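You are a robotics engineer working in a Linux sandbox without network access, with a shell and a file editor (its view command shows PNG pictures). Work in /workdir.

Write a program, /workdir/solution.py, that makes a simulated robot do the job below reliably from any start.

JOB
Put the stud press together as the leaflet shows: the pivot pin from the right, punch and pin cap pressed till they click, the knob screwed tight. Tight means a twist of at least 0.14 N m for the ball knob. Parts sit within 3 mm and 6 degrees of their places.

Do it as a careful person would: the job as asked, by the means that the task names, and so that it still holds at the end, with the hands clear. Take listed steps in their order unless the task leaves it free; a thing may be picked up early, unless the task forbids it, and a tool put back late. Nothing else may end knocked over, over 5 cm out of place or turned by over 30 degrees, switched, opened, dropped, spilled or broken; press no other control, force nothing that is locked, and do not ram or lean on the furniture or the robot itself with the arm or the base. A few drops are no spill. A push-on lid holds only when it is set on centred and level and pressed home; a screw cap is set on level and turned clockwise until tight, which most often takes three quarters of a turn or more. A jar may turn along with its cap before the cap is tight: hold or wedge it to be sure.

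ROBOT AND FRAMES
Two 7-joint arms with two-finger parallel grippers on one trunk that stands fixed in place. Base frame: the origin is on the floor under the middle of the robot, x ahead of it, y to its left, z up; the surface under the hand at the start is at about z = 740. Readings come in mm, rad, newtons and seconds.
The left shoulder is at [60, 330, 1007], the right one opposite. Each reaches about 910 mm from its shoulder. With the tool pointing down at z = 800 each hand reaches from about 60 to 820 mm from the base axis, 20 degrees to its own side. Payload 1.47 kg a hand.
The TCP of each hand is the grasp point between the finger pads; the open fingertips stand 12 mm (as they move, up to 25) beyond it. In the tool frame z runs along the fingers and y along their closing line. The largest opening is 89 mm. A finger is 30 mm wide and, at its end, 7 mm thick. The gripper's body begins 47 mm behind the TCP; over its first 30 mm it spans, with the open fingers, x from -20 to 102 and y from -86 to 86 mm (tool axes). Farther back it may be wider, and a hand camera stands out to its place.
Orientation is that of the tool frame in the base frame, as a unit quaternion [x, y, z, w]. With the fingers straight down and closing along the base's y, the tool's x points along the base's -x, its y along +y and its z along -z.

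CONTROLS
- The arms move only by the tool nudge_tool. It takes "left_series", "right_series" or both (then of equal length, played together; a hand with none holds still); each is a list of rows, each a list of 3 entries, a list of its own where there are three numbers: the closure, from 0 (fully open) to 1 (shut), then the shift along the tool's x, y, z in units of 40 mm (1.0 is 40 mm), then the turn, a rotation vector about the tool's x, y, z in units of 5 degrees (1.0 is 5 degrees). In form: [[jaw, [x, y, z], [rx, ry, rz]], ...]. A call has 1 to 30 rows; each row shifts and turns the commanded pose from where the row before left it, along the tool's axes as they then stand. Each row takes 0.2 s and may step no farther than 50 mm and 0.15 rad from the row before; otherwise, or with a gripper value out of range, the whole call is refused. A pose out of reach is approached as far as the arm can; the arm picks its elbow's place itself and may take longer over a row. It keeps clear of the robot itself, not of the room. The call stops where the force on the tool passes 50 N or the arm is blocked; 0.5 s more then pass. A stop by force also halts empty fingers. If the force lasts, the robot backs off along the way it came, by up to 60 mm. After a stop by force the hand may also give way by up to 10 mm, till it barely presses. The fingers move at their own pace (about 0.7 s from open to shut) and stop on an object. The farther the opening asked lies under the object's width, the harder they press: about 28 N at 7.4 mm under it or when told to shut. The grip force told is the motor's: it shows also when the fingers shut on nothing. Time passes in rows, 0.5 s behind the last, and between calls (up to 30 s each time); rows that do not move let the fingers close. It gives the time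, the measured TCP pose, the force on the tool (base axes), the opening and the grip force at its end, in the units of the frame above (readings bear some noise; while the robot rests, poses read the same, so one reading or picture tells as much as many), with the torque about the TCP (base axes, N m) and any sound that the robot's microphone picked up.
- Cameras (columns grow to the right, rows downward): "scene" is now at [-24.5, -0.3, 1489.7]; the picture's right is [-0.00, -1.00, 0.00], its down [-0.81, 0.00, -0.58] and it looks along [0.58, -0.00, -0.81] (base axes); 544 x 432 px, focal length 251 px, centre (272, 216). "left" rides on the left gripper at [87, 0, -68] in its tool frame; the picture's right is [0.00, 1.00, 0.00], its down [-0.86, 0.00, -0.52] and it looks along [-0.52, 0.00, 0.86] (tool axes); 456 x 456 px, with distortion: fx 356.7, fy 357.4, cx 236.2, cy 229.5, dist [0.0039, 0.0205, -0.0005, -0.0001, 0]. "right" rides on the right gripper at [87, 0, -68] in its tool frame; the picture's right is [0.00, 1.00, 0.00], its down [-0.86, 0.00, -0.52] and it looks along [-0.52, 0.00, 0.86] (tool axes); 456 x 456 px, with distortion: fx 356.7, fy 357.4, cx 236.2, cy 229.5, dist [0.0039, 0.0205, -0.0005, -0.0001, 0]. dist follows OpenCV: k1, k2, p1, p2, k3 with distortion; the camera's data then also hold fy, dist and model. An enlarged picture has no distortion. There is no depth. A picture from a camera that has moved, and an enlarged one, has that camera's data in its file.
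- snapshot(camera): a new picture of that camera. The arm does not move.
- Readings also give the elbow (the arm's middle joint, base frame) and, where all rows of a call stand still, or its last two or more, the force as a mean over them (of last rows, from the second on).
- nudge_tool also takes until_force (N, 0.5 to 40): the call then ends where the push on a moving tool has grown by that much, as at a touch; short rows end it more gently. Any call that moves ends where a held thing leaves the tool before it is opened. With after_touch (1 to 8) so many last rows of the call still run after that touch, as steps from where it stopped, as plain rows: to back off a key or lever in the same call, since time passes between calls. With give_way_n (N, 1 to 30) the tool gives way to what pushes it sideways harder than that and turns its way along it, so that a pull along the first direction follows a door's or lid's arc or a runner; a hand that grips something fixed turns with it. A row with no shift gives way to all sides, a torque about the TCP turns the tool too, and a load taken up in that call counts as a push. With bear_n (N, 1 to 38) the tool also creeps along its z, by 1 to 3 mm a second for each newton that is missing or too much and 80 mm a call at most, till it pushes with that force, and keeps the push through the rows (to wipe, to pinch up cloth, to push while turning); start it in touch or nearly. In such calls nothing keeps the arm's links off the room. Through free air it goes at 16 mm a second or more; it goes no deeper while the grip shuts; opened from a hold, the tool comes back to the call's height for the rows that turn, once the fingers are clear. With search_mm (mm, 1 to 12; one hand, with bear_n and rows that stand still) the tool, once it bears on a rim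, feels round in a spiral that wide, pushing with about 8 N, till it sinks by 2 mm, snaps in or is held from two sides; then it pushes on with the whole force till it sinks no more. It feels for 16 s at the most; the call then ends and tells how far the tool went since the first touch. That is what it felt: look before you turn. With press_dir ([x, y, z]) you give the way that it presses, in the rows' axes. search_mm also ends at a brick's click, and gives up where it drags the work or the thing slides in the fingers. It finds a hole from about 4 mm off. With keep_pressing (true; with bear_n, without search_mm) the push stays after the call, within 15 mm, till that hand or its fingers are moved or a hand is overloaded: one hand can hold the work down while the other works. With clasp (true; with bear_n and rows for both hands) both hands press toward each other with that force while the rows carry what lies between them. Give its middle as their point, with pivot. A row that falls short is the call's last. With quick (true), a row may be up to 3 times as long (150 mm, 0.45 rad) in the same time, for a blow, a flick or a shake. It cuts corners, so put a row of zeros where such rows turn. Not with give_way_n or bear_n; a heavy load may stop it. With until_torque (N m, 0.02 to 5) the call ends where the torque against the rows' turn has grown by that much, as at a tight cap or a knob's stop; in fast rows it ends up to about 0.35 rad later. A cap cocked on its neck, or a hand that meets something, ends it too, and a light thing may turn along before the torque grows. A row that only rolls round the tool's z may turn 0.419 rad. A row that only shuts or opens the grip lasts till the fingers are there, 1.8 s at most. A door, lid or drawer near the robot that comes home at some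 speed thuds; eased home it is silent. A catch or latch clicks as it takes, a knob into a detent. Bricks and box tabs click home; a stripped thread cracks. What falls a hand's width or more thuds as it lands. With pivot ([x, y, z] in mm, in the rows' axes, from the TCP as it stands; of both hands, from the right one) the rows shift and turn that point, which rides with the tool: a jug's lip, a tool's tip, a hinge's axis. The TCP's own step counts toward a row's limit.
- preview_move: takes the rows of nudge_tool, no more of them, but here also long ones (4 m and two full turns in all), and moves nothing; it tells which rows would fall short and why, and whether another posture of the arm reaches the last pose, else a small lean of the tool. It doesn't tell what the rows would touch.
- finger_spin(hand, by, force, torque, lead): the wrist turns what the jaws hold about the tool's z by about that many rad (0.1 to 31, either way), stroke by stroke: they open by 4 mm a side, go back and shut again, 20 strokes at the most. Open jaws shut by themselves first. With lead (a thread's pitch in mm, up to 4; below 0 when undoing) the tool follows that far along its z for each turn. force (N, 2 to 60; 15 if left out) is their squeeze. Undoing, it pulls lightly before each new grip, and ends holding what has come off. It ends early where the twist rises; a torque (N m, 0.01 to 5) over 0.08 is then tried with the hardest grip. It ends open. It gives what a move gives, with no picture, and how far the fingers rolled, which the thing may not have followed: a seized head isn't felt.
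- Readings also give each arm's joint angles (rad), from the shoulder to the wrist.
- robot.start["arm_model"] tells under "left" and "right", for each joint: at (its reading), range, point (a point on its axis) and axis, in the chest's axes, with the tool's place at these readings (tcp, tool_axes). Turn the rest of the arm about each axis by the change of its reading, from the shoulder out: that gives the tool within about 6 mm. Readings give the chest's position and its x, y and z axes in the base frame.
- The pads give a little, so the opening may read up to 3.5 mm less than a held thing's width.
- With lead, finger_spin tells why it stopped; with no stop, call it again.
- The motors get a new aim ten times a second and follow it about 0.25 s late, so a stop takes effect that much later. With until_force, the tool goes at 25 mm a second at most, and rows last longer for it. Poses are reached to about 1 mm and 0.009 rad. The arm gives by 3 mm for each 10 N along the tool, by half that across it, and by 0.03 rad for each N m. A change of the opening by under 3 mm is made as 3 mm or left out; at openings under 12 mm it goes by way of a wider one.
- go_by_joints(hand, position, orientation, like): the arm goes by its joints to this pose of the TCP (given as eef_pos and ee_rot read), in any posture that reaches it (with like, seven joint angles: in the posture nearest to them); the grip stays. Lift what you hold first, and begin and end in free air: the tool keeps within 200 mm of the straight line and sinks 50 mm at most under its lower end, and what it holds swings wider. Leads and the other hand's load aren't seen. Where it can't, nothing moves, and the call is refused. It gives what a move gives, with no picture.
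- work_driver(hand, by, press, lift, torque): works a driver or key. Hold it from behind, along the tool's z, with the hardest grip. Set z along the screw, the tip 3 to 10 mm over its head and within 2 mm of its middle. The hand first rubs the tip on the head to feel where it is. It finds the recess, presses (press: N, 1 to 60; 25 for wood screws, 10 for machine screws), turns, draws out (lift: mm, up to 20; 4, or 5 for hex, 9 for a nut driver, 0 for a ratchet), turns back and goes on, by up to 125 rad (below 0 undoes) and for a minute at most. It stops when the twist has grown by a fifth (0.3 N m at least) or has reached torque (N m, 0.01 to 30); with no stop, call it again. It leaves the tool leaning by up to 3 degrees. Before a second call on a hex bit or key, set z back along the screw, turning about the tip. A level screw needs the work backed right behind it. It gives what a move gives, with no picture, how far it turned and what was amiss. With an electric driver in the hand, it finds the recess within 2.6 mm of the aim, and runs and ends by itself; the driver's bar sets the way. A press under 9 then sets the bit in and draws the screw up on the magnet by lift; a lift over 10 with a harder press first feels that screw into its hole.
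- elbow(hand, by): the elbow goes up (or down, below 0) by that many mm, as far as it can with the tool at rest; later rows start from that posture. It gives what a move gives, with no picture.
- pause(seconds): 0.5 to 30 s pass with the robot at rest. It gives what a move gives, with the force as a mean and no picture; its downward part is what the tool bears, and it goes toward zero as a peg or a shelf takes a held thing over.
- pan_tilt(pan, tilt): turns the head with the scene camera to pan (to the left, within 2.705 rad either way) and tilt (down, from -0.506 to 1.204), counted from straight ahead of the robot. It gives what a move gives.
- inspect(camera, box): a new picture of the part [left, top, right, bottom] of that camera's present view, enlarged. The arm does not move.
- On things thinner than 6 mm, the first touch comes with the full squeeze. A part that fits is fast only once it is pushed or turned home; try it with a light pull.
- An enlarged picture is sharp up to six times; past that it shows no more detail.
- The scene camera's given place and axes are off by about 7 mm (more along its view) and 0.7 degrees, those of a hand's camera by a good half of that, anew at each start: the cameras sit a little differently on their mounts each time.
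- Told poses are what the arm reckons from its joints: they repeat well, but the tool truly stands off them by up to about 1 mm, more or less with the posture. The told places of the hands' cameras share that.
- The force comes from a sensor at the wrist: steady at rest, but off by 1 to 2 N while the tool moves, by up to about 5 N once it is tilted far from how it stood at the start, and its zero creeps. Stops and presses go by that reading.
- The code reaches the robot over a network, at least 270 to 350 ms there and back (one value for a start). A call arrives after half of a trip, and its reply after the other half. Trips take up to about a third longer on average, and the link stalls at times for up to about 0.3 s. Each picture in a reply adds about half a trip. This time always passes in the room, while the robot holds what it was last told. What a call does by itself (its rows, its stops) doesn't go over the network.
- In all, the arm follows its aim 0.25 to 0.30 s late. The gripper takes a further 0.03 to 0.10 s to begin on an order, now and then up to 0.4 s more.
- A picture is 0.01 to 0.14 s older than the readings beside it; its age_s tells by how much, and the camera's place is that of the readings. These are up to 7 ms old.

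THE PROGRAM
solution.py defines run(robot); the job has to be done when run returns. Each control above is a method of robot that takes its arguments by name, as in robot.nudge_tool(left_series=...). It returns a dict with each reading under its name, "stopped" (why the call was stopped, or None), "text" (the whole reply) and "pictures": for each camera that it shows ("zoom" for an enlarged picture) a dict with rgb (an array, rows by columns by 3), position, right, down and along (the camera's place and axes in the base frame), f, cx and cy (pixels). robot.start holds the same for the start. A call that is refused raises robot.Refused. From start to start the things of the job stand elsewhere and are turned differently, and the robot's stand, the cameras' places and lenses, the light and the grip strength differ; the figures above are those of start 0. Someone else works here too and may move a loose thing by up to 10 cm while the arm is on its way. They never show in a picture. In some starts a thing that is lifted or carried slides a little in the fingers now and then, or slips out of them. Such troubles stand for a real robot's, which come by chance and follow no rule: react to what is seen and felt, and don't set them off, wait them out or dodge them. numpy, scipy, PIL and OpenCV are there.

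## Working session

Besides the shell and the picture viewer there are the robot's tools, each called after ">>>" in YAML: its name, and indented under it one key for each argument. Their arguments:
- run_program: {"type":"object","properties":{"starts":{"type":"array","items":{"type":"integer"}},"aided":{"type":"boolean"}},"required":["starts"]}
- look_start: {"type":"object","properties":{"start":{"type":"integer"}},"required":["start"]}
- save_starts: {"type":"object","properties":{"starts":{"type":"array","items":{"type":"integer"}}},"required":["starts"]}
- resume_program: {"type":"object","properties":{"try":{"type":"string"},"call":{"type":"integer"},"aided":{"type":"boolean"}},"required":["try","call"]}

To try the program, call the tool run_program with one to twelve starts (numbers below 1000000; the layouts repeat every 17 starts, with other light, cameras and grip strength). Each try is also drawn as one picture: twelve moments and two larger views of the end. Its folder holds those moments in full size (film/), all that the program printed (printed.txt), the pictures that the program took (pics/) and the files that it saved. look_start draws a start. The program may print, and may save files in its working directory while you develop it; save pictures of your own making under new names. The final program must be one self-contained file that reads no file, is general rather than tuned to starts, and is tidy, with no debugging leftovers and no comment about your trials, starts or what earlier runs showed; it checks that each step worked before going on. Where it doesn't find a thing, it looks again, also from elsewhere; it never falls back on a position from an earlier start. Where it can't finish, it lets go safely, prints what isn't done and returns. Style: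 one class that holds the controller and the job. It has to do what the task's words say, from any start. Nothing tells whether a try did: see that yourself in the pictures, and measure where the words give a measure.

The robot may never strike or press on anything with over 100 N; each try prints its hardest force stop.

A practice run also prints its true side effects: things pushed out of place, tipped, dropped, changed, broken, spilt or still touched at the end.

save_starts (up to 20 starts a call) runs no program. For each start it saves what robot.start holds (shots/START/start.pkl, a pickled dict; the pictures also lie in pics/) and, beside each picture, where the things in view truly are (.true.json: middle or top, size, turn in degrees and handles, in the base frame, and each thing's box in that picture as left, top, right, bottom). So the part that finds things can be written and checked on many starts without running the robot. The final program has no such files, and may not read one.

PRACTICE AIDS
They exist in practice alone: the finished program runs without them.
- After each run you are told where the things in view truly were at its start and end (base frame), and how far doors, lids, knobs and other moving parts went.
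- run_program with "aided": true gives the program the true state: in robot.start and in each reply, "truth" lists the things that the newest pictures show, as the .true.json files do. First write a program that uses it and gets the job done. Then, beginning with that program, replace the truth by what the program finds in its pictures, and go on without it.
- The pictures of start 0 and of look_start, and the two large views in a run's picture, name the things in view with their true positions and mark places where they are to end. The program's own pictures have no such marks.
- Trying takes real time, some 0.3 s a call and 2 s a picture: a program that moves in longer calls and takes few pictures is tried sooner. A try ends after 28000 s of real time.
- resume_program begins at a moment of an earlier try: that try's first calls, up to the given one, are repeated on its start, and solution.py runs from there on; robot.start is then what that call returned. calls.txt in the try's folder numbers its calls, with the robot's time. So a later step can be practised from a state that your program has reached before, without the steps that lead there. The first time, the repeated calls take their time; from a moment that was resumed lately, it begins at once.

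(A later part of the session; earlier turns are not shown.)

```bash
cd /workdir && for f in dev/build.sh dev/steps.py dev/e8.py dev/e9.py dev/e11.py dev/e12.py dev/devbase.py dev/last.sh dev/offl.py dev/fake.py dev/mont.py; do echo "=== $f"; cat $f; done; ls runs; ls
```

```text
=== dev/build.sh
#!/bin/bash
# dev build: sources + dev helpers + given experiment
cd /workdir; cat src/[a-y]_*.py dev/devbase.py "$@" > solution.py; python3 -m py_compile solution.py
=== dev/steps.py
ORDER=['die','spring','ram','punch','lever','pin','cap','knob']
def steps(s,last='knob',strict=True):
    for name in ORDER[:ORDER.index(last)+1]:
        if name in s.done: continue
        log('=====',name)
        if name in ORDER[:3]: s.attempt(s.drop_in,name)
        elif strict: getattr(s,'fit_'+name)()
        else: s.attempt(getattr(s,'fit_'+name))
        s.done.append(name); dump(s,f's_{name}.pkl'); log('CHECKPOINT',name,s.n)
=== dev/e8.py
def run(robot):
    s=Dev(robot); s.S0=s.true_station()
    s.set_up(); s.survey()
    for name in ('die','spring','ram'):
        log('=====',name)
        s.attempt(s.drop_in,name); s.done.append(name); dump(s,f's_{name}.pkl'); log('CHECKPOINT',name,s.n)
    for name in ('punch','lever','pin'):
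        log('=====',name)
        getattr(s,'fit_'+name)(); s.done.append(name); dump(s,f's_{name}.pkl'); log('CHECKPOINT',name,s.n)
=== dev/e9.py
def run(robot):
    s=resumed(robot,'/workdir/runs/023_start16/s_die.pkl'); steps(s,'pin')
=== dev/e11.py
def run(robot):
    s=Dev(robot); s.S0=s.true_station(); s.station=dict.fromkeys(s.station,s.S0); s.true_parts()
    s.leaflet=[box((200, 500), (-200, 500), (TABLE, 270))]
    s.measure=lambda *a,**k: np.ones(1)
    for h in s.hands: s.park(h)
    h='right'
    def rep(t,look=False):
        if look: s.call('snapshot',camera='scene')
        log(t,s.tool(h)[:3,3],s.force(h),s.read[h+'_gripper_force'],s.width(h),(s.true_pos('punch')[0],s.true_pos('ram')[0],s.truth['press frame']['centre'],s.truth['press frame']['yaw'],s.truth['press frame']['tilt']) if look else '',s.clicks)
    s.pick(h,'punch',grasp(0,0,28),17.6); s.slide(h,pose(UP*55)@s.tool(h))
    top=s.parts['ram'][:3,3]+UP*86
    GOALS['punch']=pose(top,DOWN); HOVER['punch']=16
    plan=s.plan_fit(h,'punch',s.held[h][1],17.6)
    s.travel(h,plan.path[0],plan.posture); s.slide(h,plan.path[1])
    s.slide(h,s.tool_for('punch',-1),3,until_force=3); rep('in',True)
    if s.short('punch')>3:
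        s.stay(h,2,bear_n=6,search_mm=3); rep('searched',True)
    for k in range(16):
        s.nudge(h,[[1.0,[0,0,0.8/40],[0,0,0]]]+[[1.0,[0,0,0],[0,0,0]]]*3); rep(k)
        if s.clicks or s.force(h)[2]>33: break
    rep('end',True)
    s.ease(h,np.zeros(3)); s.open_to(h,30); s.held={}
    s.slide(h,pose(UP*20)@s.tool(h)); s.open_to(h,0)
    if not s.clicks:
        s.slide(h,pose(UP*-15)@s.tool(h),3,until_force=4)
        for k in range(20):
            s.nudge(h,[[1.0,[0,0,1/40],[0,0,0]]]+[[1.0,[0,0,0],[0,0,0]]]*3); rep(k)
            if s.clicks or s.force(h)[2]>42: break
        rep('end',True)
    s.slide(h,pose(UP*60)@s.tool(h))
    s.parts['punch']=GOALS['punch']
    t=pointing((38,-14.6-24-6,205),(0,1,0),UP); s.travel(h,t@pose((0,0,-40))); s.slide(h,t); rep('side',True)
    s.slide(h,t@pose((0,0,10)),2,until_force=2)
    for k in range(7):
        s.nudge(h,[[1.0,[0,0,0.8/40],[0,0,0]]]+[[1.0,[0,0,0],[0,0,0]]]*3); rep(k,k%3==0)
    s.slide(h,t); rep('off',True)
=== dev/e12.py
def run(robot):
    s=resumed(robot,'/workdir/runs/021_start10/s_ram.pkl'); s.n=12; s.station=dict.fromkeys(s.station,s.S0)
    s.read.update(robot.start); s.jaw={'left':0.0,'right':1.0}; s.aim={}; h='right'; s.held={}
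    def rep(t): log(t,s.read['time'],s.tool(h)[:3,3],s.force(h),s.read[h+'_gripper_force'],s.clicks)
    home=s.tool(h)
    for under in (4.0,4.8,5.6,6.4):
        for lift,depth in ((0,16),(5,16)):
            s.open_to(h,26); s.slide(h,pose(UP*1)@home); s.open_to(h,17.6-under); s.stay(h,2); rep('grip')
            if lift: s.slide(h,pose(UP*(1+lift))@home)
            s.nudge(h,[[s.jaw[h],[0,0,(lift+depth)/40],[0,0,0]]]); rep(f'push {under} {lift} {depth}')
            s.nudge(h,[[s.jaw[h],[0,0,-(depth-4)/40],[0,0,0]]]); s.aim[h]=s.station[h]@pose(UP*-3)@home
            if s.clicks: return
=== dev/devbase.py


import time as _time, pickle as _pickle
from PIL import Image as _Image
NAMES={'cup die':'die','return spring':'spring','press ram':'ram','stud punch':'punch','press lever':'lever','pivot pin':'pin','pin cap':'cap','ball knob':'knob'}
_log=open('log.txt','a')
def log(*a):
    print(*[np.round(x,2).tolist() if isinstance(x,(np.ndarray,float,np.floating)) else x for x in a],file=_log,flush=True)
def print(*a,file=None,flush=True,_p=print): _p(*a,file=_log,flush=True)
class Dev(StudPress):
    def call(self,control,**k):
        self.n=getattr(self,'n',0)+1
        try: r=super().call(control,**k)
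        except self.robot.Refused as e:
            log(f'#{self.n}',control,'REFUSED',e); self.n-=1; raise
        h=k.get('hand') or ('left' if 'left_series' in k else 'right' if 'right_series' in k else None)
        if h:
            known=('time','left_','right_','chest','head pan','left joints','right joints')
            extra=[l for l in r['text'].split('\n') if not l.startswith(known)]
            log(f'#{self.n} t{r["time"]:.0f}',control[:5],h[0],self.tool(h)[:3,3].round(1),'w',self.width(h),'F',self.force(h).round(1),{a:np.round(b,2).tolist() for a,b in k.items() if a not in('hand','position','orientation','like','left_series','right_series')} or '',
                ('dq',round(float(abs(self.joints(h)-k['like']).max()),2),self.joints(h).round(1).tolist()) if 'like' in k else '',' | '.join(extra))
        else: log(f'#{self.n}',control,k.get('camera',''))
        for t in r.get('truth',[]):
            self.truth=getattr(self,'truth',{}); self.truth[t['name']]=t
        return r
    def note(self,name,views,at,rough,fine,ev,sh):
        m=lambda T: carry(T,MIDDLES[name]); self.k=getattr(self,'k',0)+1
        t=[t for n,t in getattr(self,'truth',{}).items() if NAMES.get(n)==name]
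        log(f'  M{self.k}',name,''.join(v.camera[0] for v in views),'at',fine[:3,3].round(1),'ax',fine[:3,2].round(3).tolist(),'d',(m(fine)-m(at)).round(1),round(float(angle(at[:3,2],fine[:3,2])),1),'r-f',round(float(norm(m(fine)-m(rough))),1),'ev',ev,'sh',sh if sh is not ev else '',
            ('true',(np.array(t[0]['centre'])-self.S0[:3,3]).tolist(),t[0]['tilt']) if t and hasattr(self,'S0') else '')
        ims=[]
        for v in views[-4:]:
            im=np.clip(v.rgb-2,0,255).astype(np.uint8).copy(); E=self.eye(v)
            for nm,T,col in ((name,fine,(255,0,255)),('press',np.eye(4),(0,255,255))):
                p=carry(T,outline(LOOKS[nm][0],(inv(T)@E)[:3,3],1.0)[0]); p=p[cover(p,E[:3,3],self.screens(v,nm)+(solids(SHAPES[name],fine) if nm=='press' else []),1.5)==0]
                u=project(v,carry(inv(E),p)); u=np.round(u[inside(v,u)]).astype(int); im[u[:,1],u[:,0]]=col
            if im.shape[0]>500:
                u=project(v,carry(inv(E),m(fine))).astype(int); im=np.array(_Image.fromarray(im).crop((u[0]-220,u[1]-220,u[0]+220,u[1]+220)))
            ims.append(np.pad(im,((0,456-im.shape[0]),(0,0),(0,0))))
        if ims: _Image.fromarray(np.hstack(ims)).save(f'M{self.k:02d}_{name}.jpg',quality=92)
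    def true_station(self):
        self.truth={t['name']:t for t in self.robot.start['truth']}
        c=self.truth['press frame']['centre']; return pose((c[0]-10,c[1],749))
    def true_pos(self,name):
        t=[t for n,t in self.truth.items() if NAMES.get(n)==name][0]
        return np.array(t['centre'])-self.S0[:3,3],t['yaw'],t['tilt']
    def see(self,name=None,box=None):
        if box is None:
            r=self.call('snapshot',camera='scene')
        else: r=self.call('inspect',camera='scene',box=box)
        if name: log('  TRUE',name,*self.true_pos(name))
    def zoom(self,cam,point,radius):
        if cam=='scene':
            p=self.robot.start['pictures']['scene']; C=np.eye(4); C[:3,:3]=np.c_[p['right'],p['down'],p['along']]; C[:3,3]=p['position']; C=inv(self.S0)@C; W,H=544,432
        else: p=self.robot.start['pictures'][cam]; C=self.tool(cam)@CAMERA; W=H=456
        x,y,z=carry(inv(C),np.array([point],float))[0]; u,v,r=p['cx']+p['f']*x/z,p['cy']+p['f']*y/z,p['f']*radius/z
        b=[int(np.clip(a,0,m)) for a,m in zip((u-r,v-r,u+r,v+r),(W,H,W,H))]
        return self.call('inspect',camera=cam,box=b)
    def true_parts(self):
        self.parts=dict(SOCKETS)
        for n,(h,turn) in {'ram':(10,(0,0,0)),'spring':(0,DOWN),'cap':(0,DOWN),'knob':(0,DOWN)}.items():
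            self.parts[n]=pose(self.true_pos(n)[0]*[1,1,0]+[0,0,h],turn)
        c,yaw,_=self.true_pos('lever')
        self.parts['lever']=pose((c[0],c[1],10),(0,0,yaw+90))@pose((83.5,0,0),(0,180,0))
def pack(v):
    d=dict(vars(v)); d['maps']={}; d.pop('image'); d['rgb']=cv2.imencode('.png',np.clip(v.rgb-1.5,0,255).astype(np.uint8))[1]; return d
def dump(s,name):
    d={k:v for k,v in s.__dict__.items() if k not in('robot','read','templates','sightings','views','plain')}
    d['read']={k:v for k,v in s.read.items() if k!='pictures'}; d['views']=[pack(v) for v in s.views]
    d['plain']={k:pack(v) for k,v in s.plain.items()}
    _pickle.dump(d,open(name,'wb'))

def unpack(d):
    v=SimpleNamespace(**d); v.rgb=cv2.imdecode(v.rgb,1).astype(np.float32)+2; v.image=np.sqrt(v.rgb*(120/np.median(v.rgb)))*16; return v
def resumed(robot,path):
    d=_pickle.load(open(path,'rb')); now=dict(robot.start)
    robot.start.update({k:d['read'][k] for k in('arm_model','chest axes','chest position')}); robot.start['pictures']={}
    s=Dev(robot); s.__dict__.update(d); s.n0=s.n; s.k=0; s.views=[unpack(v) for v in s.views]; s.plain={k:unpack(v) for k,v in s.plain.items()}
    return s
=== dev/last.sh
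#!/bin/bash
# usage: last.sh [run-dir-prefix] ; env A=1 shows all moves, W width, F=from pattern
d=$(ls -d /workdir/runs/${1}* | tail -1); echo $d
python3 - "$d" <<'PY'
import sys,re,os
d=sys.argv[1]; A=os.environ.get('A'); W=int(os.environ.get('W',250)); F=os.environ.get('F'); N=int(os.environ.get('N',400))
on=not F; n=0
for l in open(d+'/log.txt'):
    l=l.rstrip()
    if F and re.search(F,l): on=True
    if not on or re.match(r'#\d+ (inspect|snapshot)',l): continue
    m=re.search(r"\('dq', ([\d.]+), \[.*\]\)",l)
    l=re.sub(r"\('dq', ([\d.]+), \[.*\]\)",r'dq\1',l)
    if not A and (re.search(r'dq0\.[01]\d*$',l) or re.search(r'nudge .*F \[[^\]]*\]$',l)): continue
    l=re.sub(r'; the commanded pose now lies.*','',l).replace('the force on the tool changed by as much as was asked','force').replace(' (left hand)','').replace(' (right hand)','')
    print(re.sub(r'  +',' ',l.replace(', ',' '))[:W]); n+=1
    if n>=N: break
PY
tail -3 $d/printed.txt
=== dev/offl.py
exec(open('/workdir/dev/fake.py').read())
import time
from PIL import Image
np.set_printoptions(precision=2,suppress=True,linewidth=170)
NAMES={'cup die':'die','return spring':'spring','press ram':'ram','stud punch':'punch','press lever':'lever','pivot pin':'pin','pin cap':'cap','ball knob':'knob','stud press leaflet':'leaflet','press frame':'press'}
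def load(n,run='016'):
    st,V,T=pickle.load(open(f'/workdir/runs/{run}_start{n}/views.pkl','rb'))
    r=Fake(0); r.start=st; s=StudPress(r); T={NAMES[k]:v for k,v in T.items() if k in NAMES}
    c=T['press']['centre']; S=s.S0=pose((c[0]-10,c[1],749)); s.T=T
    s.station={k:S for k in ('left','right','scene')}; P=[]
    for cam,told,f,c,rgb,read,_ in V:
        s.read=read
        P.append(picture(cam,dict(position=told[:3,3],right=told[:3,0],down=told[:3,1],along=told[:3,2],f=f,cx=c[0]+.5,cy=c[1]+.5,rgb=rgb),sum((moved(s.body(h),S) for h in s.hands),[])))
        P[-1].raw=rgb; P[-1].tool={h:S@s.tool(h) for h in s.hands}
    return s,P
def draw(s,view,items,crop=None,scale=2,name='press'):
    im=cv2.resize(np.ascontiguousarray(getattr(view,'raw',view.rgb.astype(np.uint8))),None,fx=scale,fy=scale,interpolation=cv2.INTER_CUBIC)
    E=s.eye(view)
    for shapes,at in items:
        p,_=outline(shapes,(inv(at)@E)[:3,3],2.0); p=carry(at,p); p=p[cover(p,E[:3,3],s.screens(view,name))==0]
        for u in (project(view, carry(inv(E),p))+.5)*scale-.5:
            if 0<=u[0]<im.shape[1]-1 and 0<=u[1]<im.shape[0]-1: im[int(u[1]+.5),int(u[0]+.5)]=(255,0,255)
    if crop is not None:
        u=(project(view, carry(inv(E),np.array(crop[0],float)))*scale).astype(int); r=crop[1]
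        im=np.array(Image.fromarray(im).crop((u[0]-r,u[1]-r,u[0]+r,u[1]+r)))
    return im
def sheet(ims,cols,out='/tmp/m.png'):
    w=max(i.shape[1] for i in ims); h=max(i.shape[0] for i in ims)
    M=Image.new('RGB',(w*cols,h*((len(ims)+cols-1)//cols)))
    for k,i in enumerate(ims): M.paste(Image.fromarray(i),(w*(k%cols),h*(k//cols)))
    M.save(out)
def calib(s,P,show=False):
    s.station={k:pose((0,0,749)) for k in s.station}; s.parts=dict(SOCKETS)
    spots=np.mgrid[250:800:12,-400:400:12].reshape(2,-1).T
    at,sc=s.search('press',P[:1],s.resting('press',spots,np.arange(-24,25,4),heights=119),10)
    s.station['scene']=s.station['scene']@at
    ok=[s.calibrate(P[1],5)]
    for h,i in (('right',6),('left',10)):
        s.station[h]=s.station['scene']
        for k in range(4):
            ok.append(s.calibrate(P[i+k],(12,6,4,3)[k]))
        if show:
            D=inv(s.S0)@s.station[h]; M=s.mount[h]
            print('  ',h,D[:3,3],Rotation.from_matrix(D[:3,:3]).as_rotvec(degrees=True),'mount',M[:3,3],Rotation.from_matrix(M[:3,:3]).as_rotvec(degrees=True))
    if not all(ok): print('CALIB FAIL',ok)
def unpack(d):
    v=SimpleNamespace(**d); v.raw=cv2.imdecode(v.rgb,1); v.rgb=v.raw.astype(np.float32)+2; v.image=np.sqrt(v.rgb*(120/np.median(v.rgb)))*16; return v
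def state(path):
    d=pickle.load(open(glob.glob(f'/workdir/runs/{path}')[0],'rb')); r=Fake(0); s=StudPress(r); s.__dict__.update(d)
    s.views=[unpack(v) for v in s.views]; s.plain={k:unpack(v) for k,v in s.plain.items()}
    r.start=dict(r.start,**{k:s.read[k] for k in('arm_model','chest axes','chest position')})
    s.T={NAMES[k]:v for k,v in getattr(s,'truth',{}).items() if k in NAMES}
    return s
=== dev/fake.py
import pickle, json, sys, glob, os
import numpy as np
src=''.join(open(f).read() for f in sorted(glob.glob('/workdir/src/[a-y]_*.py')))
exec(compile(src,'src','exec'))
class Fake:
    class Refused(Exception): pass
    def __init__(s,n):
        s.start=pickle.load(open(f'/workdir/shots/{n}/start.pkl','rb'))
def truth(n):
    out={}
    for f in glob.glob(f'/workdir/shots/{n}/pics/*.true.json'):
        d=json.load(open(f))
        for t in (d if isinstance(d,list) else d.get('things',d.get('truth'))): out[t['name']]=t
    return out
def make(n):
    s=StudPress(Fake(n)); t=truth(n); c=t['press frame']['centre']; S=pose((c[0]-10,c[1],749))
    s.station={'left':S,'right':S,'scene':S}; s.parts=dict(SOCKETS); s.S0=S; s.T=t
    return s
=== dev/mont.py
import sys,glob
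from PIL import Image, ImageDraw
def mont(fs,out,cols=3,scale=1.0):
    ims=[Image.open(f).convert('RGB') for f in fs]
    ims=[m.resize((int(m.width*scale),int(m.height*scale))) for m in ims]
    w=max(m.width for m in ims);h=max(m.height for m in ims)
    rows=(len(ims)+cols-1)//cols
    W=Image.new('RGB',(w*cols,h*rows))
    for i,m in enumerate(ims):
        ImageDraw.Draw(m).text((3,3),fs[i].split('/')[-1][:-4],fill=(255,255,0))
        W.paste(m,((i%cols)*w,(i//cols)*h))
    W.save(out)
if __name__=='__main__':
    mont(sys.argv[4:],sys.argv[1],int(sys.argv[2]),float(sys.argv[3]))
002_start2
003_start2
004_start2
005_start10
006_start10
007_start10
008_start10
009_start10
010_start10
011_start10
012_start10
013_start10
014_start10
015_start10
016_start17
016_start20
016_start25
016_start26
016_start28
016_start31
017_start0
018_start13
018_start3
018_start9
019_start10
020_start10
021_start10
022_start10
023_start16
024_start16
025_start16
026_start16
027_start16
028_start10
029_start10
030_start10
__pycache__
dev
m1.png
m2.png
pics
runs
shots
solution.py
src
start0
tools_list.py
```

View /workdir/start0/pics/000_scene.png

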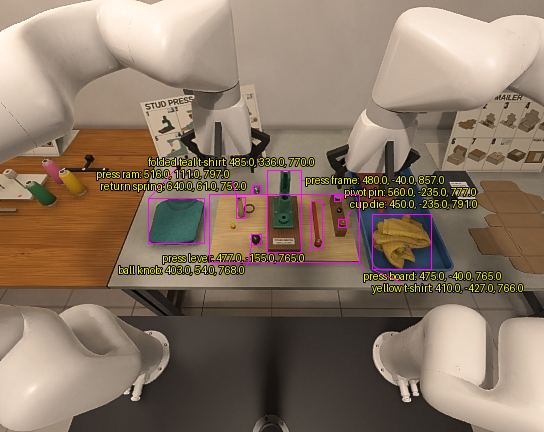

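```bash
cd /workdir && ls runs/002_start2/pics runs/003_start2/pics runs/004_start2/pics runs/005_start10/pics runs/006_start10/pics | grep -v json | tr '\n' ' '; ls runs/024_start16; cat runs/024_start16/calls.txt | tail -5; A=1 F='=====.*punch' dev/last.sh 024 | tail -60
```

```text
runs/002_start2/pics: 000_left.png 000_right.png 000_scene.png 004_scene.png  runs/003_start2/pics: 000_left.png 000_right.png 000_scene.png 005_left.png 006_zoom.png 007_zoom.png 008_zoom.png 010_zoom.png 011_scene.png  runs/004_start2/pics: 000_left.png 000_right.png 000_scene.png 005_left.png 006_zoom.png 007_zoom.png 008_zoom.png 010_zoom.png 011_zoom.png 012_zoom.png 013_zoom.png 014_zoom.png 015_zoom.png 016_zoom.png 017_zoom.png 018_zoom.png  runs/005_start10/pics: 000_left.png 000_right.png 000_scene.png 005_right.png 006_zoom.png 007_zoom.png 008_zoom.png 009_zoom.png 014_right.png 015_zoom.png 016_zoom.png 017_zoom.png 018_zoom.png  runs/006_start10/pics: 000_left.png 000_right.png 000_scene.png 004_right.png 005_zoom.png 007_right.png 011_right.png 012_zoom.png 014_zoom.png 015_zoom.png 019_right.png 020_zoom.png 021_zoom.png 022_zoom.png 024_zoom.png 028_left.png 029_zoom.png 030_zoom.png 031_zoom.png 032_zoom.png M01_spring.jpg
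M02_spring.jpg
M03_spring.jpg
M04_spring.jpg
M05_spring.jpg
M06_spring.jpg
M07_spring.jpg
M08_spring.jpg
M09_ram.jpg
M10_ram.jpg
M11_ram.jpg
M12_ram.jpg
M13_ram.jpg
M14_punch.jpg
M15_punch.jpg
M16_punch.jpg
M17_punch.jpg
M18_punch.jpg
M19_punch.jpg
calls.txt
film
film.png
log.txt
pics
printed.txt
s_ram.pkl
s_spring.pkl
solution.py
277 520.8 s nudge_tool
278 521.2 s inspect
279 525.4 s nudge_tool
280 528.7 s nudge_tool
281 532.0 s nudge_tool
#231 t415 nudge l [34.8 -195.3 68.1] w 37.2 F [-0.2 -0.3 0.3] {'until_force': 7}
#232 t416 nudge l [34.8 -195.5 68.1] w 17.6 F [-0.8 -1.3 0.4]
#233 t418 nudge l [33.9 -194.7 123.0] w 17.6 F [-0.1 -0.0 -0.6]
#234 t426 go_by l [33.9 -194.8 212.1] w 17.6 F [0.1 -0.1 -0.6] dq0.0
#235 t428 go_by l [-81.2 -96.1 224.6] w 17.6 F [-1.2 -0.4 -0.8] dq0.02
#236 t431 go_by l [-30.1 0.4 290.6] w 17.6 F [-2.0 -0.6 -0.7] dq0.01
#237 t432 nudge r [-80.8 -430.5 372.1] w 28.4 F [-0.4 0.4 0.1]
#238 t435 go_by r [-30.6 -107.3 291.1] w 28.4 F [0.0 1.5 -0.1] dq0.01
 M15 punch lr at [-30.9 -24.7 290.4] ax [0.022 -1.0 -0.009] d [-0.7 1.9 0.1] 1.5 r-f 0.1 ev [0.34 0.24] sh [0.55 0.8] ('true' [-32.0 -24.0 290.0] 89)
#241 t438 nudge r [-29.2 -85.4 290.6] w 28.4 F [-0.1 1.6 0.2]
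#242 t440 nudge r [-30.6 -50.3 290.4] w 28.4 F [0.0 1.4 -0.3] {'until_force': 7}
#243 t442 nudge r [-30.6 -50.7 290.4] w 8.0 F [-0.4 1.1 -0.2]
#244 t443 nudge l [-30.0 0.1 290.4] w 29.2 F [-2.1 -0.5 -0.7]
#245 t445 nudge l [-30.8 50.2 291.0] w 29.2 F [-2.0 -0.5 -0.6]
#246 t448 go_by l [3.9 146.4 382.8] w 29.2 F [-1.7 -0.6 -0.2] dq0.01
#247 t450 go_by l [-2.3 244.9 427.4] w 29.2 F [-1.3 -0.7 0.4] dq0.06
#248 t453 go_by l [-33.3 336.3 448.9] w 29.2 F [-0.9 -0.1 0.8] dq0.07
#249 t455 go_by l [-78.6 409.4 460.7] w 29.2 F [-0.2 0.1 0.1] dq0.05
#250 t456 go_by l [-78.1 409.6 370.9] w 29.2 F [0.1 -0.1 0.3] dq0.05
#251 t458 go_by r [-30.2 0.2 290.4] w 8.0 F [0.0 1.2 -0.0] dq0.01
#252 t459 nudge l [-78.4 409.8 370.9] w 37.2 F [0.0 0.1 -0.1]
#253 t461 go_by l [-78.7 409.5 460.9] w 37.2 F [-0.1 0.0 0.1] dq0.05
#254 t463 go_by l [-29.3 360.9 430.9] w 37.2 F [-0.5 0.0 0.3] dq0.07
#255 t465 go_by l [6.9 283.5 396.3] w 37.2 F [-0.6 -0.5 0.4] dq0.08
#256 t467 go_by l [15.8 183.3 356.3] w 37.2 F [-1.2 -0.5 0.6] dq0.09
#257 t470 go_by l [-11.9 78.1 316.2] w 37.2 F [-1.4 -0.5 0.2] dq0.08
 M16 punch lr at [-30.4 18.8 274.2] ax [0.0 -0.751 0.661] d [-0.4 -1.3 0.8] 1.3 r-f 0.1 ev [0.1 0.19] sh [0.59 0.58] ('true' [-30.0 21.0 273.0] 130)
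#260 t473 nudge l [-17.4 65.1 301.2] w 37.2 F [-1.4 -0.5 0.5]
#261 t475 nudge l [-26.3 42.7 276.2] w 37.2 F [-1.2 -0.5 0.4] {'until_force': 7}
#262 t477 nudge l [-25.8 42.9 276.0] w 17.2 F [1.1 -0.9 0.2]
#263 t478 nudge r [-29.7 0.3 290.5] w 20.0 F [-0.3 1.0 -0.0]
#264 t480 nudge r [-30.1 -38.3 322.9] w 20.0 F [-0.2 0.8 -0.0]
#265 t482 go_by r [-80.8 -430.6 372.2] w 20.0 F [-0.2 0.7 0.3] dq0.01
#266 t485 go_by l [-95.0 140.5 223.9] w 17.2 F [0.1 -0.3 -1.4] dq0.02
#267 t487 go_by l [-1.6 210.1 284.3] w 17.2 F [1.3 1.1 -2.8] dq0.04
#268 t489 go_by l [83.1 111.8 422.6] w 17.2 F [1.7 1.3 -3.8] dq0.05
#269 t492 go_by l [0.5 -51.3 537.5] w 17.2 F [1.3 1.6 -4.3] dq0.05
#270 t494 go_by l [-74.0 -45.0 142.9] w 17.2 F [0.6 0.4 -1.7] dq0.01
#271 t495 go_by l [-62.7 0.7 89.8] w 17.2 F [0.4 0.8 -1.6] dq0.02
#272 t496 nudge l [-47.8 -0.1 90.5] w 17.2 F [0.3 0.9 -1.6]
#273 t500 go_by r [42.4 -98.6 223.6] w 20.0 F [-0.5 0.3 -0.2] dq0.03
 M17 punch srl at [-31.2 0.8 107.7] ax [0.004 -0.007 1.0] d [-0.7 0.8 0.3] 0.4 r-f 0.3 ev [0.03 0.3 0.33] sh [0.81 0.75 0.75] ('true' [-31.0 1.0 105.0] 179)
#277 t504 nudge l [-46.7 -1.0 89.6] w 17.2 F [0.5 0.8 -1.5]
#278 t506 nudge r [42.4 -99.1 223.6] w 48.0 F [-0.5 0.4 -0.1]
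#279 t507 go_by r [63.6 -135.4 303.5] w 48.0 F [-0.6 0.5 0.1] dq0.02
#280 t509 go_by r [-0.0 -0.2 264.5] w 48.0 F [-0.3 0.3 0.2] dq0.05
#281 t510 nudge r [-0.3 0.1 244.3] w 48.0 F [-0.1 0.5 0.2]
#282 t513 nudge r [-0.1 0.2 210.1] w 48.0 F [-0.5 0.5 0.5] {'until_force': 7}
#283 t514 nudge r [-0.0 -0.2 210.3] w 27.6 F [-0.5 -0.4 0.7]
#284 t516 nudge r [-0.2 -0.8 233.5] w 27.6 F [-0.2 0.5 -2.0]
#285 t518 nudge l [-16.3 -1.1 90.0] w 17.2 F [0.4 0.7 -1.6] {'until_force': 6}
 M18 punch l at [0.3 -0.1 107.0] ax [0.003 -0.005 1.0] d [-0.1 0.1 -0.0] 0.0 r-f 0.0 ev [0.23] sh [0.72] ('true' [0.0 0.0 105.0] 179)
#287 t521 nudge r [0.0 -0.7 219.0] w 27.6 F [-0.5 0.5 -0.1] {'until_force': 6}
 M19 punch l at [0.3 -0.1 106.3] ax [0.003 -0.004 1.0] d [0.0 -0.0 0.0] 0.1 r-f 0.1 ev [0.16] sh [0.65] ('true' [0.0 0.0 104.0] 179)
#289 t525 nudge r [0.8 -0.1 217.2] w 27.6 F [-1.3 -2.0 10.3] {'bear_n': 12 'press_dir': [-0.0 0.0 1.0]}
#290 t529 nudge r [1.3 0.1 211.6] w 27.6 F [-3.1 -4.1 17.4] {'bear_n': 22 'press_dir': [-0.01 0.0 1.0]}
#291 t532 nudge r [3.1 0.5 183.4] w 26.8 F [-1.8 -4.2 26.2] {'bear_n': 32 'press_dir': [-0.01 0.0 1.0]}
  File "solution.py", line 1300, in fit_punch
    raise RuntimeError("the punch doesn't click")
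RuntimeError: the punch doesn't click
```

```bash
cd /workdir && python3 dev/mont.py /tmp/m.png 4 0.75 runs/004_start2/pics/01[0-8]_zoom.png runs/004_start2/pics/00[6-8]_zoom.png && python3 dev/mont.py /tmp/m2.png 3 0.9 runs/005_start10/pics/0*_zoom.png runs/005_start10/pics/014_right.png
```

```text
(no output)
```

View /tmp/m.png

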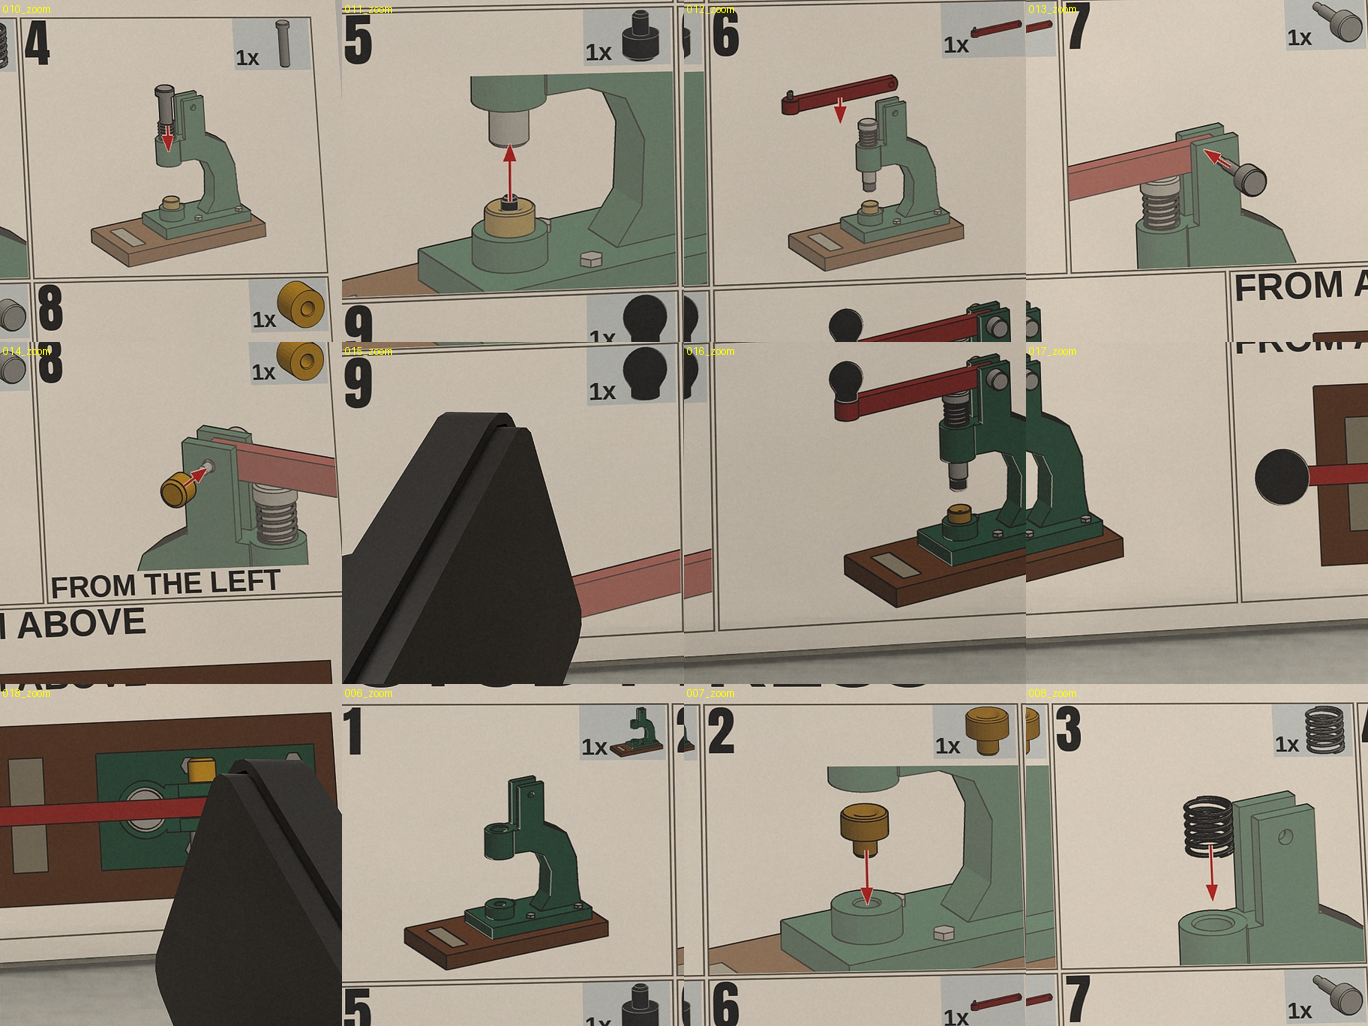

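```bash
cd /workdir && grep -h REFUSED runs/*/log.txt | cut -c1-260 | sed 's/^#[0-9]* //' | sort | uniq -c | sort -rn | head -20; grep -h -i "would meet\|itself" runs/*/log.txt | cut -c1-330 | head; cat tools_list.py | head -30
```

```text
     10 go_by_joints REFUSED it found no way there; nothing moved
      1 inspect REFUSED 500 is not a number from 0 to 456
      1 inspect REFUSED -30 is not a number from 0 to 456
#88 t178 nudge r [145.9, -94.3, 144.6] w 88.8 F [-0.7, 0.4, -0.3] {'until_force': 12}  right hand out of reach, approached as far as the arm can: row 3 (row 3: the arm would meet the other arm; short by 13.0 mm and 0.0 rad)
#92 t177 nudge l [-149.1, -10.4, 90.4] w 47.6 F [1.8, 1.2, -2.3] {'until_force': 12}  left hand out of reach, approached as far as the arm can: row 1 (row 1: the arm would meet the other arm; short by 15.0 mm and 0.0 rad)
#101 t188 nudge r [154.6, -99.7, 153.4] w 88.8 F [-0.6, 0.5, -0.3] {'until_force': 12}  right hand out of reach, approached as far as the arm can: row 1 (row 1: the arm would meet the other arm; short by 14.0 mm and 0.0 rad)
#146 t261 nudge l [-105.9, -61.7, 192.7] w 71.6 F [1.2, 1.0, -2.1] {'until_force': 12}  left hand out of reach, approached as far as the arm can: row 3 (row 3: the arm would meet the other arm; short by 15.0 mm and 0.0 rad)
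import json,glob,pickle
import numpy as np
for s in range(17):
    t=json.load(open(f'shots/{s}/pics/000_scene.true.json'))['things']
    st=pickle.load(open(f'shots/{s}/start.pkl','rb'))
    print('START',s, st['left_eef_pos'], st['right_eef_pos'], st.get('chest position'))
    for x in t:
        print('   ',x['name'].ljust(22),x['centre'],x.get('size'),x.get('yaw'),x.get('tilt'),x.get('foot_top_z'))
```

View /tmp/m2.png

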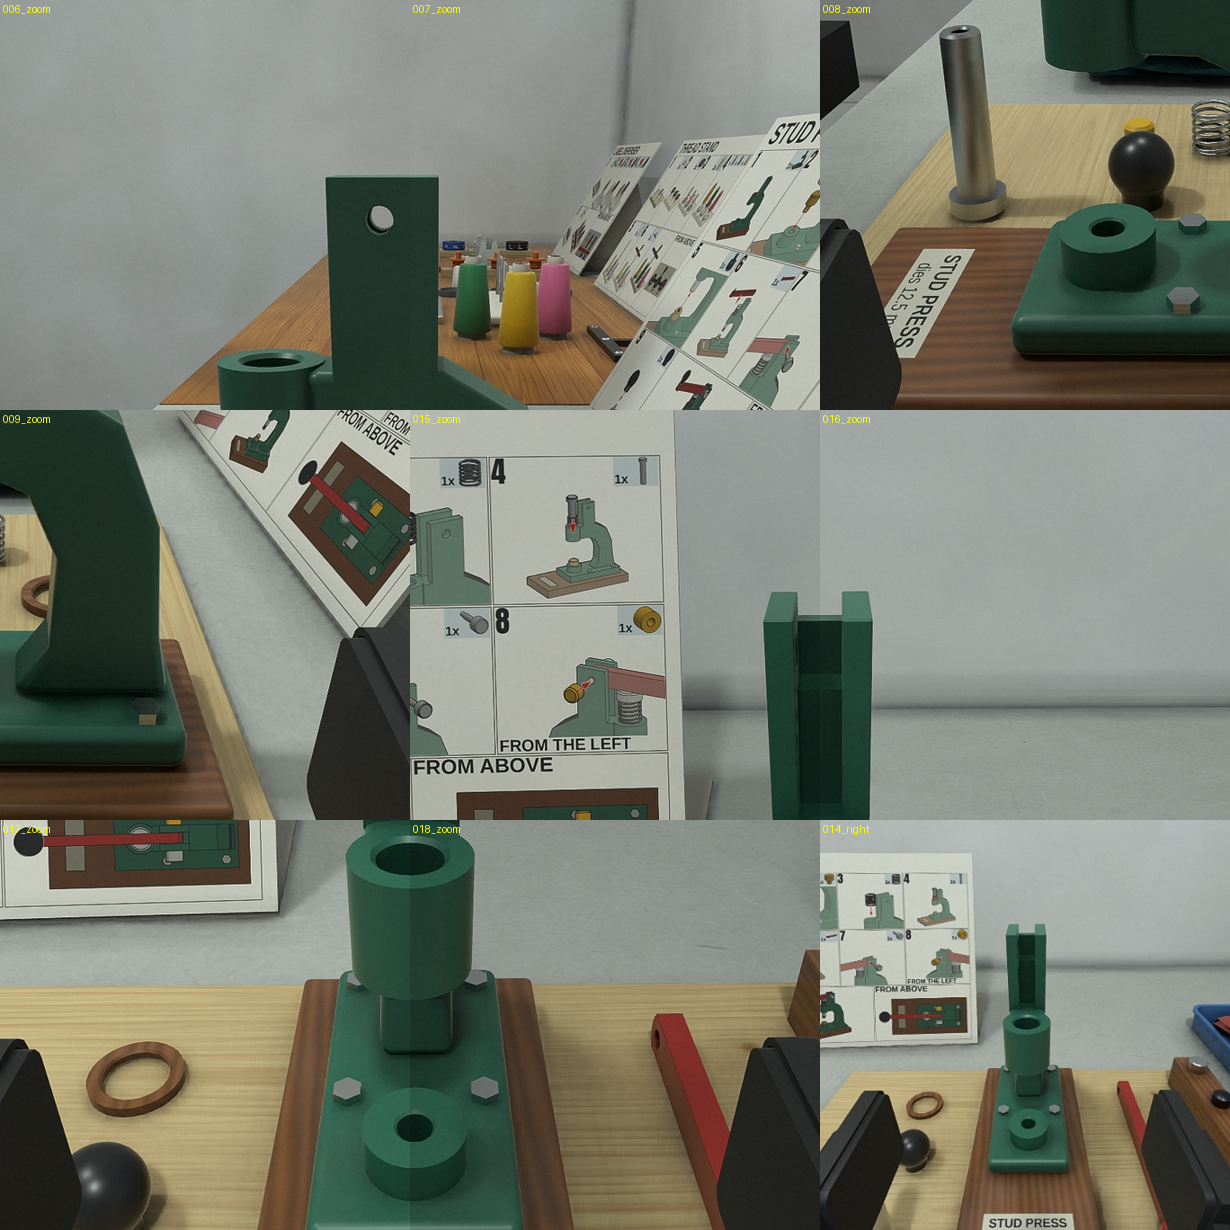

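```bash
cd /workdir && A=1 F='=====.*spring' N=95 W=200 dev/last.sh 024 | grep -v "go_by.*dq0.0" 
```

```text
/workdir/runs/024_start16
===== spring
#87 go_by_joints REFUSED it found no way there; nothing moved
#89 go_by_joints REFUSED it found no way there; nothing moved
#90 go_by_joints REFUSED it found no way there; nothing moved
Trying again: the left arm refuses its way.
#91 t176 nudge l [-149.1 -10.4 90.3] w 47.6 F [2.0 1.2 -2.1]
#92 t177 nudge l [-149.1 -10.4 90.4] w 47.6 F [1.8 1.2 -2.3] {'until_force': 12} left hand out of reach approached as far as the arm can: row 1 (row 1: the arm would meet the other arm; short by 15.0 
#93 t178 nudge r [124.7 -82.6 124.1] w 88.8 F [-0.4 0.3 -0.4]
#94 t181 nudge r [154.7 -99.8 153.3] w 88.8 F [-0.5 0.4 -0.4] {'until_force': 12}
#95 go_by_joints REFUSED it found no way there; nothing moved
#96 go_by_joints REFUSED it found no way there; nothing moved
#97 go_by_joints REFUSED it found no way there; nothing moved
Trying again: the left arm refuses its way.
#98 t185 nudge l [-149.1 -10.4 90.3] w 59.6 F [1.7 1.1 -2.2]
#99 t186 nudge l [-149.1 -10.4 90.3] w 59.6 F [1.7 1.3 -2.2] {'until_force': 12}
#100 t187 nudge r [154.6 -99.7 153.4] w 88.8 F [-0.6 0.4 -0.3]
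#101 t188 nudge r [154.6 -99.7 153.4] w 88.8 F [-0.6 0.5 -0.3] {'until_force': 12} right hand out of reach approached as far as the arm can: row 1 (row 1: the arm would meet the other arm; short by 14
#105 t198 nudge r [155.2 -99.9 153.7] w 46.0 F [-0.5 0.3 -0.3]
#107 go_by_joints REFUSED it found no way there; nothing moved
#109 go_by_joints REFUSED it found no way there; nothing moved
 M1 spring r at [-86.9 217.6 -0.2] ax [-0.002 -0.003 -1.0] d [-0.2 -0.5 -0.1] 0.2 r-f 0.1 ev [0.59] sh [0.72] ('true' [-87.0 218.0 13.0] 0)
#115 t212 nudge r [-86.3 217.8 67.0] w 46.0 F [-0.2 0.3 0.3]
#116 t214 nudge r [-87.6 217.0 31.9] w 46.0 F [-0.5 -0.2 -0.3] {'until_force': 7}
#117 t216 nudge r [-87.3 217.4 31.5] w 25.6 F [-0.3 0.1 0.2]
#118 t217 nudge r [-87.6 217.1 86.9] w 25.6 F [-0.1 0.3 -0.2]
#121 t222 nudge r [-0.2 0.1 220.8] w 25.2 F [-0.3 0.2 0.4]
#123 t228 go_by l [-189.8 338.3 239.5] w 59.6 F [1.1 1.2 -4.1] dq0.15
#124 go_by_joints REFUSED it found no way there; nothing moved
#125 go_by_joints REFUSED it found no way there; nothing moved
 M2 spring srl at [-0.1 0.0 188.3] ax [-0.001 -0.003 -1.0] d [0.2 -0.0 -0.0] 0.2 r-f 0.3 ev [-0.07 0.36 0.24] sh [0.03 0.65 0.57] ('true' [0.0 1.0 201.0] 0)
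#134 t243 nudge r [-0.9 0.2 200.2] w 25.2 F [-0.2 0.2 0.1]
 M3 spring srl at [0.2 -0.5 169.1] ax [0.014 -0.014 -1.0] d [0.8 -0.5 0.9] 1.0 r-f 0.2 ev [-0.05 0.28 0.17] sh [0.02 0.62 0.56] ('true' [-1.0 1.0 181.0] 0)
#138 t248 nudge r [-0.4 -0.2 199.5] w 25.2 F [-0.3 0.3 0.1]
#139 t250 nudge r [-0.5 0.9 190.2] w 25.2 F [-0.2 0.2 0.8] {'until_force': 6} stopped in row 4: force
#140 t251 nudge r [-0.5 0.9 190.1] w 37.2 F [-0.4 0.3 0.3]
#141 t253 nudge r [-0.2 -0.5 240.7] w 37.2 F [-0.1 0.2 0.3]
 M4 spring srl at [0.7 3.3 157.7] ax [-0.005 0.003 -1.0] d [0.8 3.2 -0.8] 0.4 r-f 0.2 ev [-0.07 0.26 0.36] sh [0.01 0.59 0.62] ('true' [-1.0 2.0 171.0] 0)
Trying again: the spring doesn't sit right.
#145 t259 nudge l [-81.6 -47.5 192.5] w 71.6 F [1.3 1.1 -2.2]
#146 t261 nudge l [-105.9 -61.7 192.7] w 71.6 F [1.2 1.0 -2.1] {'until_force': 12} left hand out of reach approached as far as the arm can: row 3 (row 3: the arm would meet the other arm; short by 15.
#147 t262 nudge r [-0.5 -0.1 240.3] w 49.2 F [-0.2 0.2 0.2]
#148 t265 nudge r [-0.8 -1.1 285.4] w 49.2 F [-0.1 0.1 -0.0] {'until_force': 12}
#153 t277 nudge r [-0.6 -1.1 285.4] w 46.4 F [-0.2 0.2 -0.0]
 M5 spring r at [0.6 2.3 157.7] ax [0.005 0.006 -1.0] d [-0.2 -1.0 0.0] 0.6 r-f 0.3 ev [0.28] sh [0.61] ('true' [-1.0 2.0 171.0] 0)
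#156 t281 nudge r [-0.1 1.8 225.1] w 46.4 F [-0.2 0.4 0.1]
#157 t283 nudge r [0.3 2.8 189.7] w 46.4 F [-0.1 0.3 0.5] {'until_force': 7}
#158 t285 nudge r [0.2 2.5 189.3] w 25.2 F [-0.2 0.3 0.5]
#159 t286 nudge r [0.1 2.2 244.2] w 25.2 F [-0.3 0.2 0.1]
#161 t289 nudge r [0.2 0.2 220.8] w 25.2 F [-0.1 0.1 0.3]
 M6 spring srl at [0.3 0.5 190.2] ax [0.008 0.004 -1.0] d [-0.0 0.5 1.3] 0.6 r-f 0.2 ev [0.12 0.44 0.31] sh [0.86 0.56 0.59] ('true' [-1.0 1.0 203.0] 1)
#170 t306 nudge r [0.1 -0.7 198.9] w 25.2 F [-0.0 0.3 0.5]
 M7 spring srl at [0.7 0.1 168.3] ax [-0.006 0.004 -1.0] d [1.0 0.3 0.0] 0.3 r-f 0.3 ev [0.08 0.23 0.28] sh [0.82 0.59 0.66] ('true' [-1.0 1.0 181.0] 1)
#174 t311 nudge r [-1.1 -0.6 199.0] w 25.2 F [0.1 0.3 0.2]
#175 t313 nudge r [-0.4 -0.4 189.1] w 25.2 F [-0.4 0.2 0.7] {'until_force': 6} stopped in row 4: force
#176 t314 nudge r [-0.3 -0.4 189.1] w 37.2 F [-0.2 0.3 0.4]
#177 t316 nudge r [-0.6 -0.3 239.2] w 37.2 F [-0.2 0.3 0.1]
 M8 spring srl at [-0.2 -0.5 157.2] ax [0.009 -0.03 -1.0] d [-0.3 -0.1 -1.3] 1.8 r-f 0.2 ev [0.08 0.3 0.26] sh [0.75 0.58 0.6] ('true' [-1.0 0.0 171.0] 0)
CHECKPOINT spring 180
===== ram
#184 t328 nudge l [-98.5 57.2 295.8] w 38.4 F [-0.0 -0.2 0.3]
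  File "solution.py", line 1300, in fit_punch
    raise RuntimeError("the punch doesn't click")
RuntimeError: the punch doesn't click
```

```bash
cd /workdir && A=1 F='=====.*ram' N=60 W=200 dev/last.sh 024 | grep -v "go_by.*dq0.[01]" 
```

```text
/workdir/runs/024_start16
===== ram
#184 t328 nudge l [-98.5 57.2 295.8] w 38.4 F [-0.0 -0.2 0.3]
 M9 ram l at [64.1 185.5 10.0] ax [-0.0 0.0 1.0] d [0.1 -0.4 -0.0] 0.0 r-f 0.3 ev [0.38] sh [0.85] ('true' [64.0 186.0 48.0] 0)
#187 t333 nudge l [64.4 185.6 130.6] w 38.4 F [-0.1 -0.5 -0.1]
#188 t335 nudge l [64.1 186.1 95.5] w 38.4 F [-0.2 -0.1 -0.0] {'until_force': 7}
#189 t337 nudge l [64.3 185.5 96.1] w 18.8 F [0.3 -0.7 0.2]
#190 t338 nudge l [64.2 185.7 151.8] w 18.8 F [-0.1 -0.4 -2.6]
#194 t348 nudge r [-80.3 -430.9 372.0] w 48.4 F [-0.3 0.3 0.2]
 M10 ram lr at [-41.5 -82.9 278.4] ax [0.163 0.971 0.173] d [-5.4 1.8 -4.6] 13.6 r-f 1.3 ev [0.31 0.15] sh [0.82 0.74] ('true' [-36.0 -47.0 284.0] 80)
#198 t354 nudge r [-51.7 -142.0 267.6] w 48.4 F [0.1 1.5 -0.2]
#199 t356 nudge r [-46.0 -107.7 273.7] w 48.4 F [0.4 1.5 0.3] {'until_force': 7}
#200 t358 nudge r [-46.2 -107.5 273.4] w 28.0 F [-0.6 1.1 0.6]
#201 t359 nudge l [-30.2 -0.1 290.1] w 30.4 F [-1.5 -0.5 -0.5]
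#202 t361 nudge l [-29.6 50.6 289.9] w 30.4 F [-1.7 -0.5 -0.8]
#208 t373 nudge r [-0.2 0.1 322.0] w 27.6 F [-0.2 0.6 -2.0]
 M11 ram srl at [-1.2 0.9 297.2] ax [0.075 0.001 -0.997] d [2.1 1.0 0.9] 4.3 r-f 0.5 ev [0.0 0.26 0.41] sh [0.0 0.87 0.68] ('true' [2.0 1.0 259.0] 176)
#214 t384 nudge r [2.1 -0.7 301.0] w 27.6 F [-0.6 0.3 -2.1]
 M12 ram srl at [0.0 -0.2 276.1] ax [0.003 0.005 -1.0] d [0.5 -0.3 -0.3] 0.0 r-f 0.2 ev [0.0 0.38 0.33] sh [0.0 0.88 0.71] ('true' [0.0 0.0 238.0] 180)
#218 t389 nudge r [2.1 0.4 301.0] w 27.6 F [-0.5 0.2 -2.1]
#219 t394 nudge r [2.9 -1.0 208.8] w 27.6 F [-0.9 0.4 2.0] {'until_force': 6}
#220 t396 nudge r [2.8 -1.2 208.9] w 39.2 F [-0.3 0.5 0.3]
#221 t398 nudge r [6.8 -1.6 259.8] w 39.2 F [-0.2 0.5 -0.2]
 M13 ram srl at [0.2 -0.3 184.2] ax [-0.001 0.0 -1.0] d [0.1 -0.3 -0.3] 0.0 r-f 0.3 ev [0.0 0.11 0.14] sh [0.05 0.72 0.77] ('true' [0.0 0.0 146.0] 180)
CHECKPOINT ram 224
===== punch
#227 t408 nudge l [-113.9 -0.1 307.7] w 37.6 F [0.2 -0.2 0.0]
 M14 punch l at [35.2 -195.4 41.2] ax [0.003 -0.0 -1.0] d [0.1 -0.4 -0.0] 0.2 r-f 0.2 ev [0.74] sh [0.94] ('true' [35.0 -195.0 43.0] 0)
#230 t413 nudge l [34.9 -194.7 102.4] w 37.2 F [-0.1 -0.2 0.1]
#231 t415 nudge l [34.8 -195.3 68.1] w 37.2 F [-0.2 -0.3 0.3] {'until_force': 7}
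#232 t416 nudge l [34.8 -195.5 68.1] w 17.6 F [-0.8 -1.3 0.4]
#233 t418 nudge l [33.9 -194.7 123.0] w 17.6 F [-0.1 -0.0 -0.6]
#237 t432 nudge r [-80.8 -430.5 372.1] w 28.4 F [-0.4 0.4 0.1]
 M15 punch lr at [-30.9 -24.7 290.4] ax [0.022 -1.0 -0.009] d [-0.7 1.9 0.1] 1.5 r-f 0.1 ev [0.34 0.24] sh [0.55 0.8] ('true' [-32.0 -24.0 290.0] 89)
#241 t438 nudge r [-29.2 -85.4 290.6] w 28.4 F [-0.1 1.6 0.2]
#242 t440 nudge r [-30.6 -50.3 290.4] w 28.4 F [0.0 1.4 -0.3] {'until_force': 7}
#243 t442 nudge r [-30.6 -50.7 290.4] w 8.0 F [-0.4 1.1 -0.2]
#244 t443 nudge l [-30.0 0.1 290.4] w 29.2 F [-2.1 -0.5 -0.7]
#245 t445 nudge l [-30.8 50.2 291.0] w 29.2 F [-2.0 -0.5 -0.6]
  File "solution.py", line 1300, in fit_punch
    raise RuntimeError("the punch doesn't click")
RuntimeError: the punch doesn't click
```

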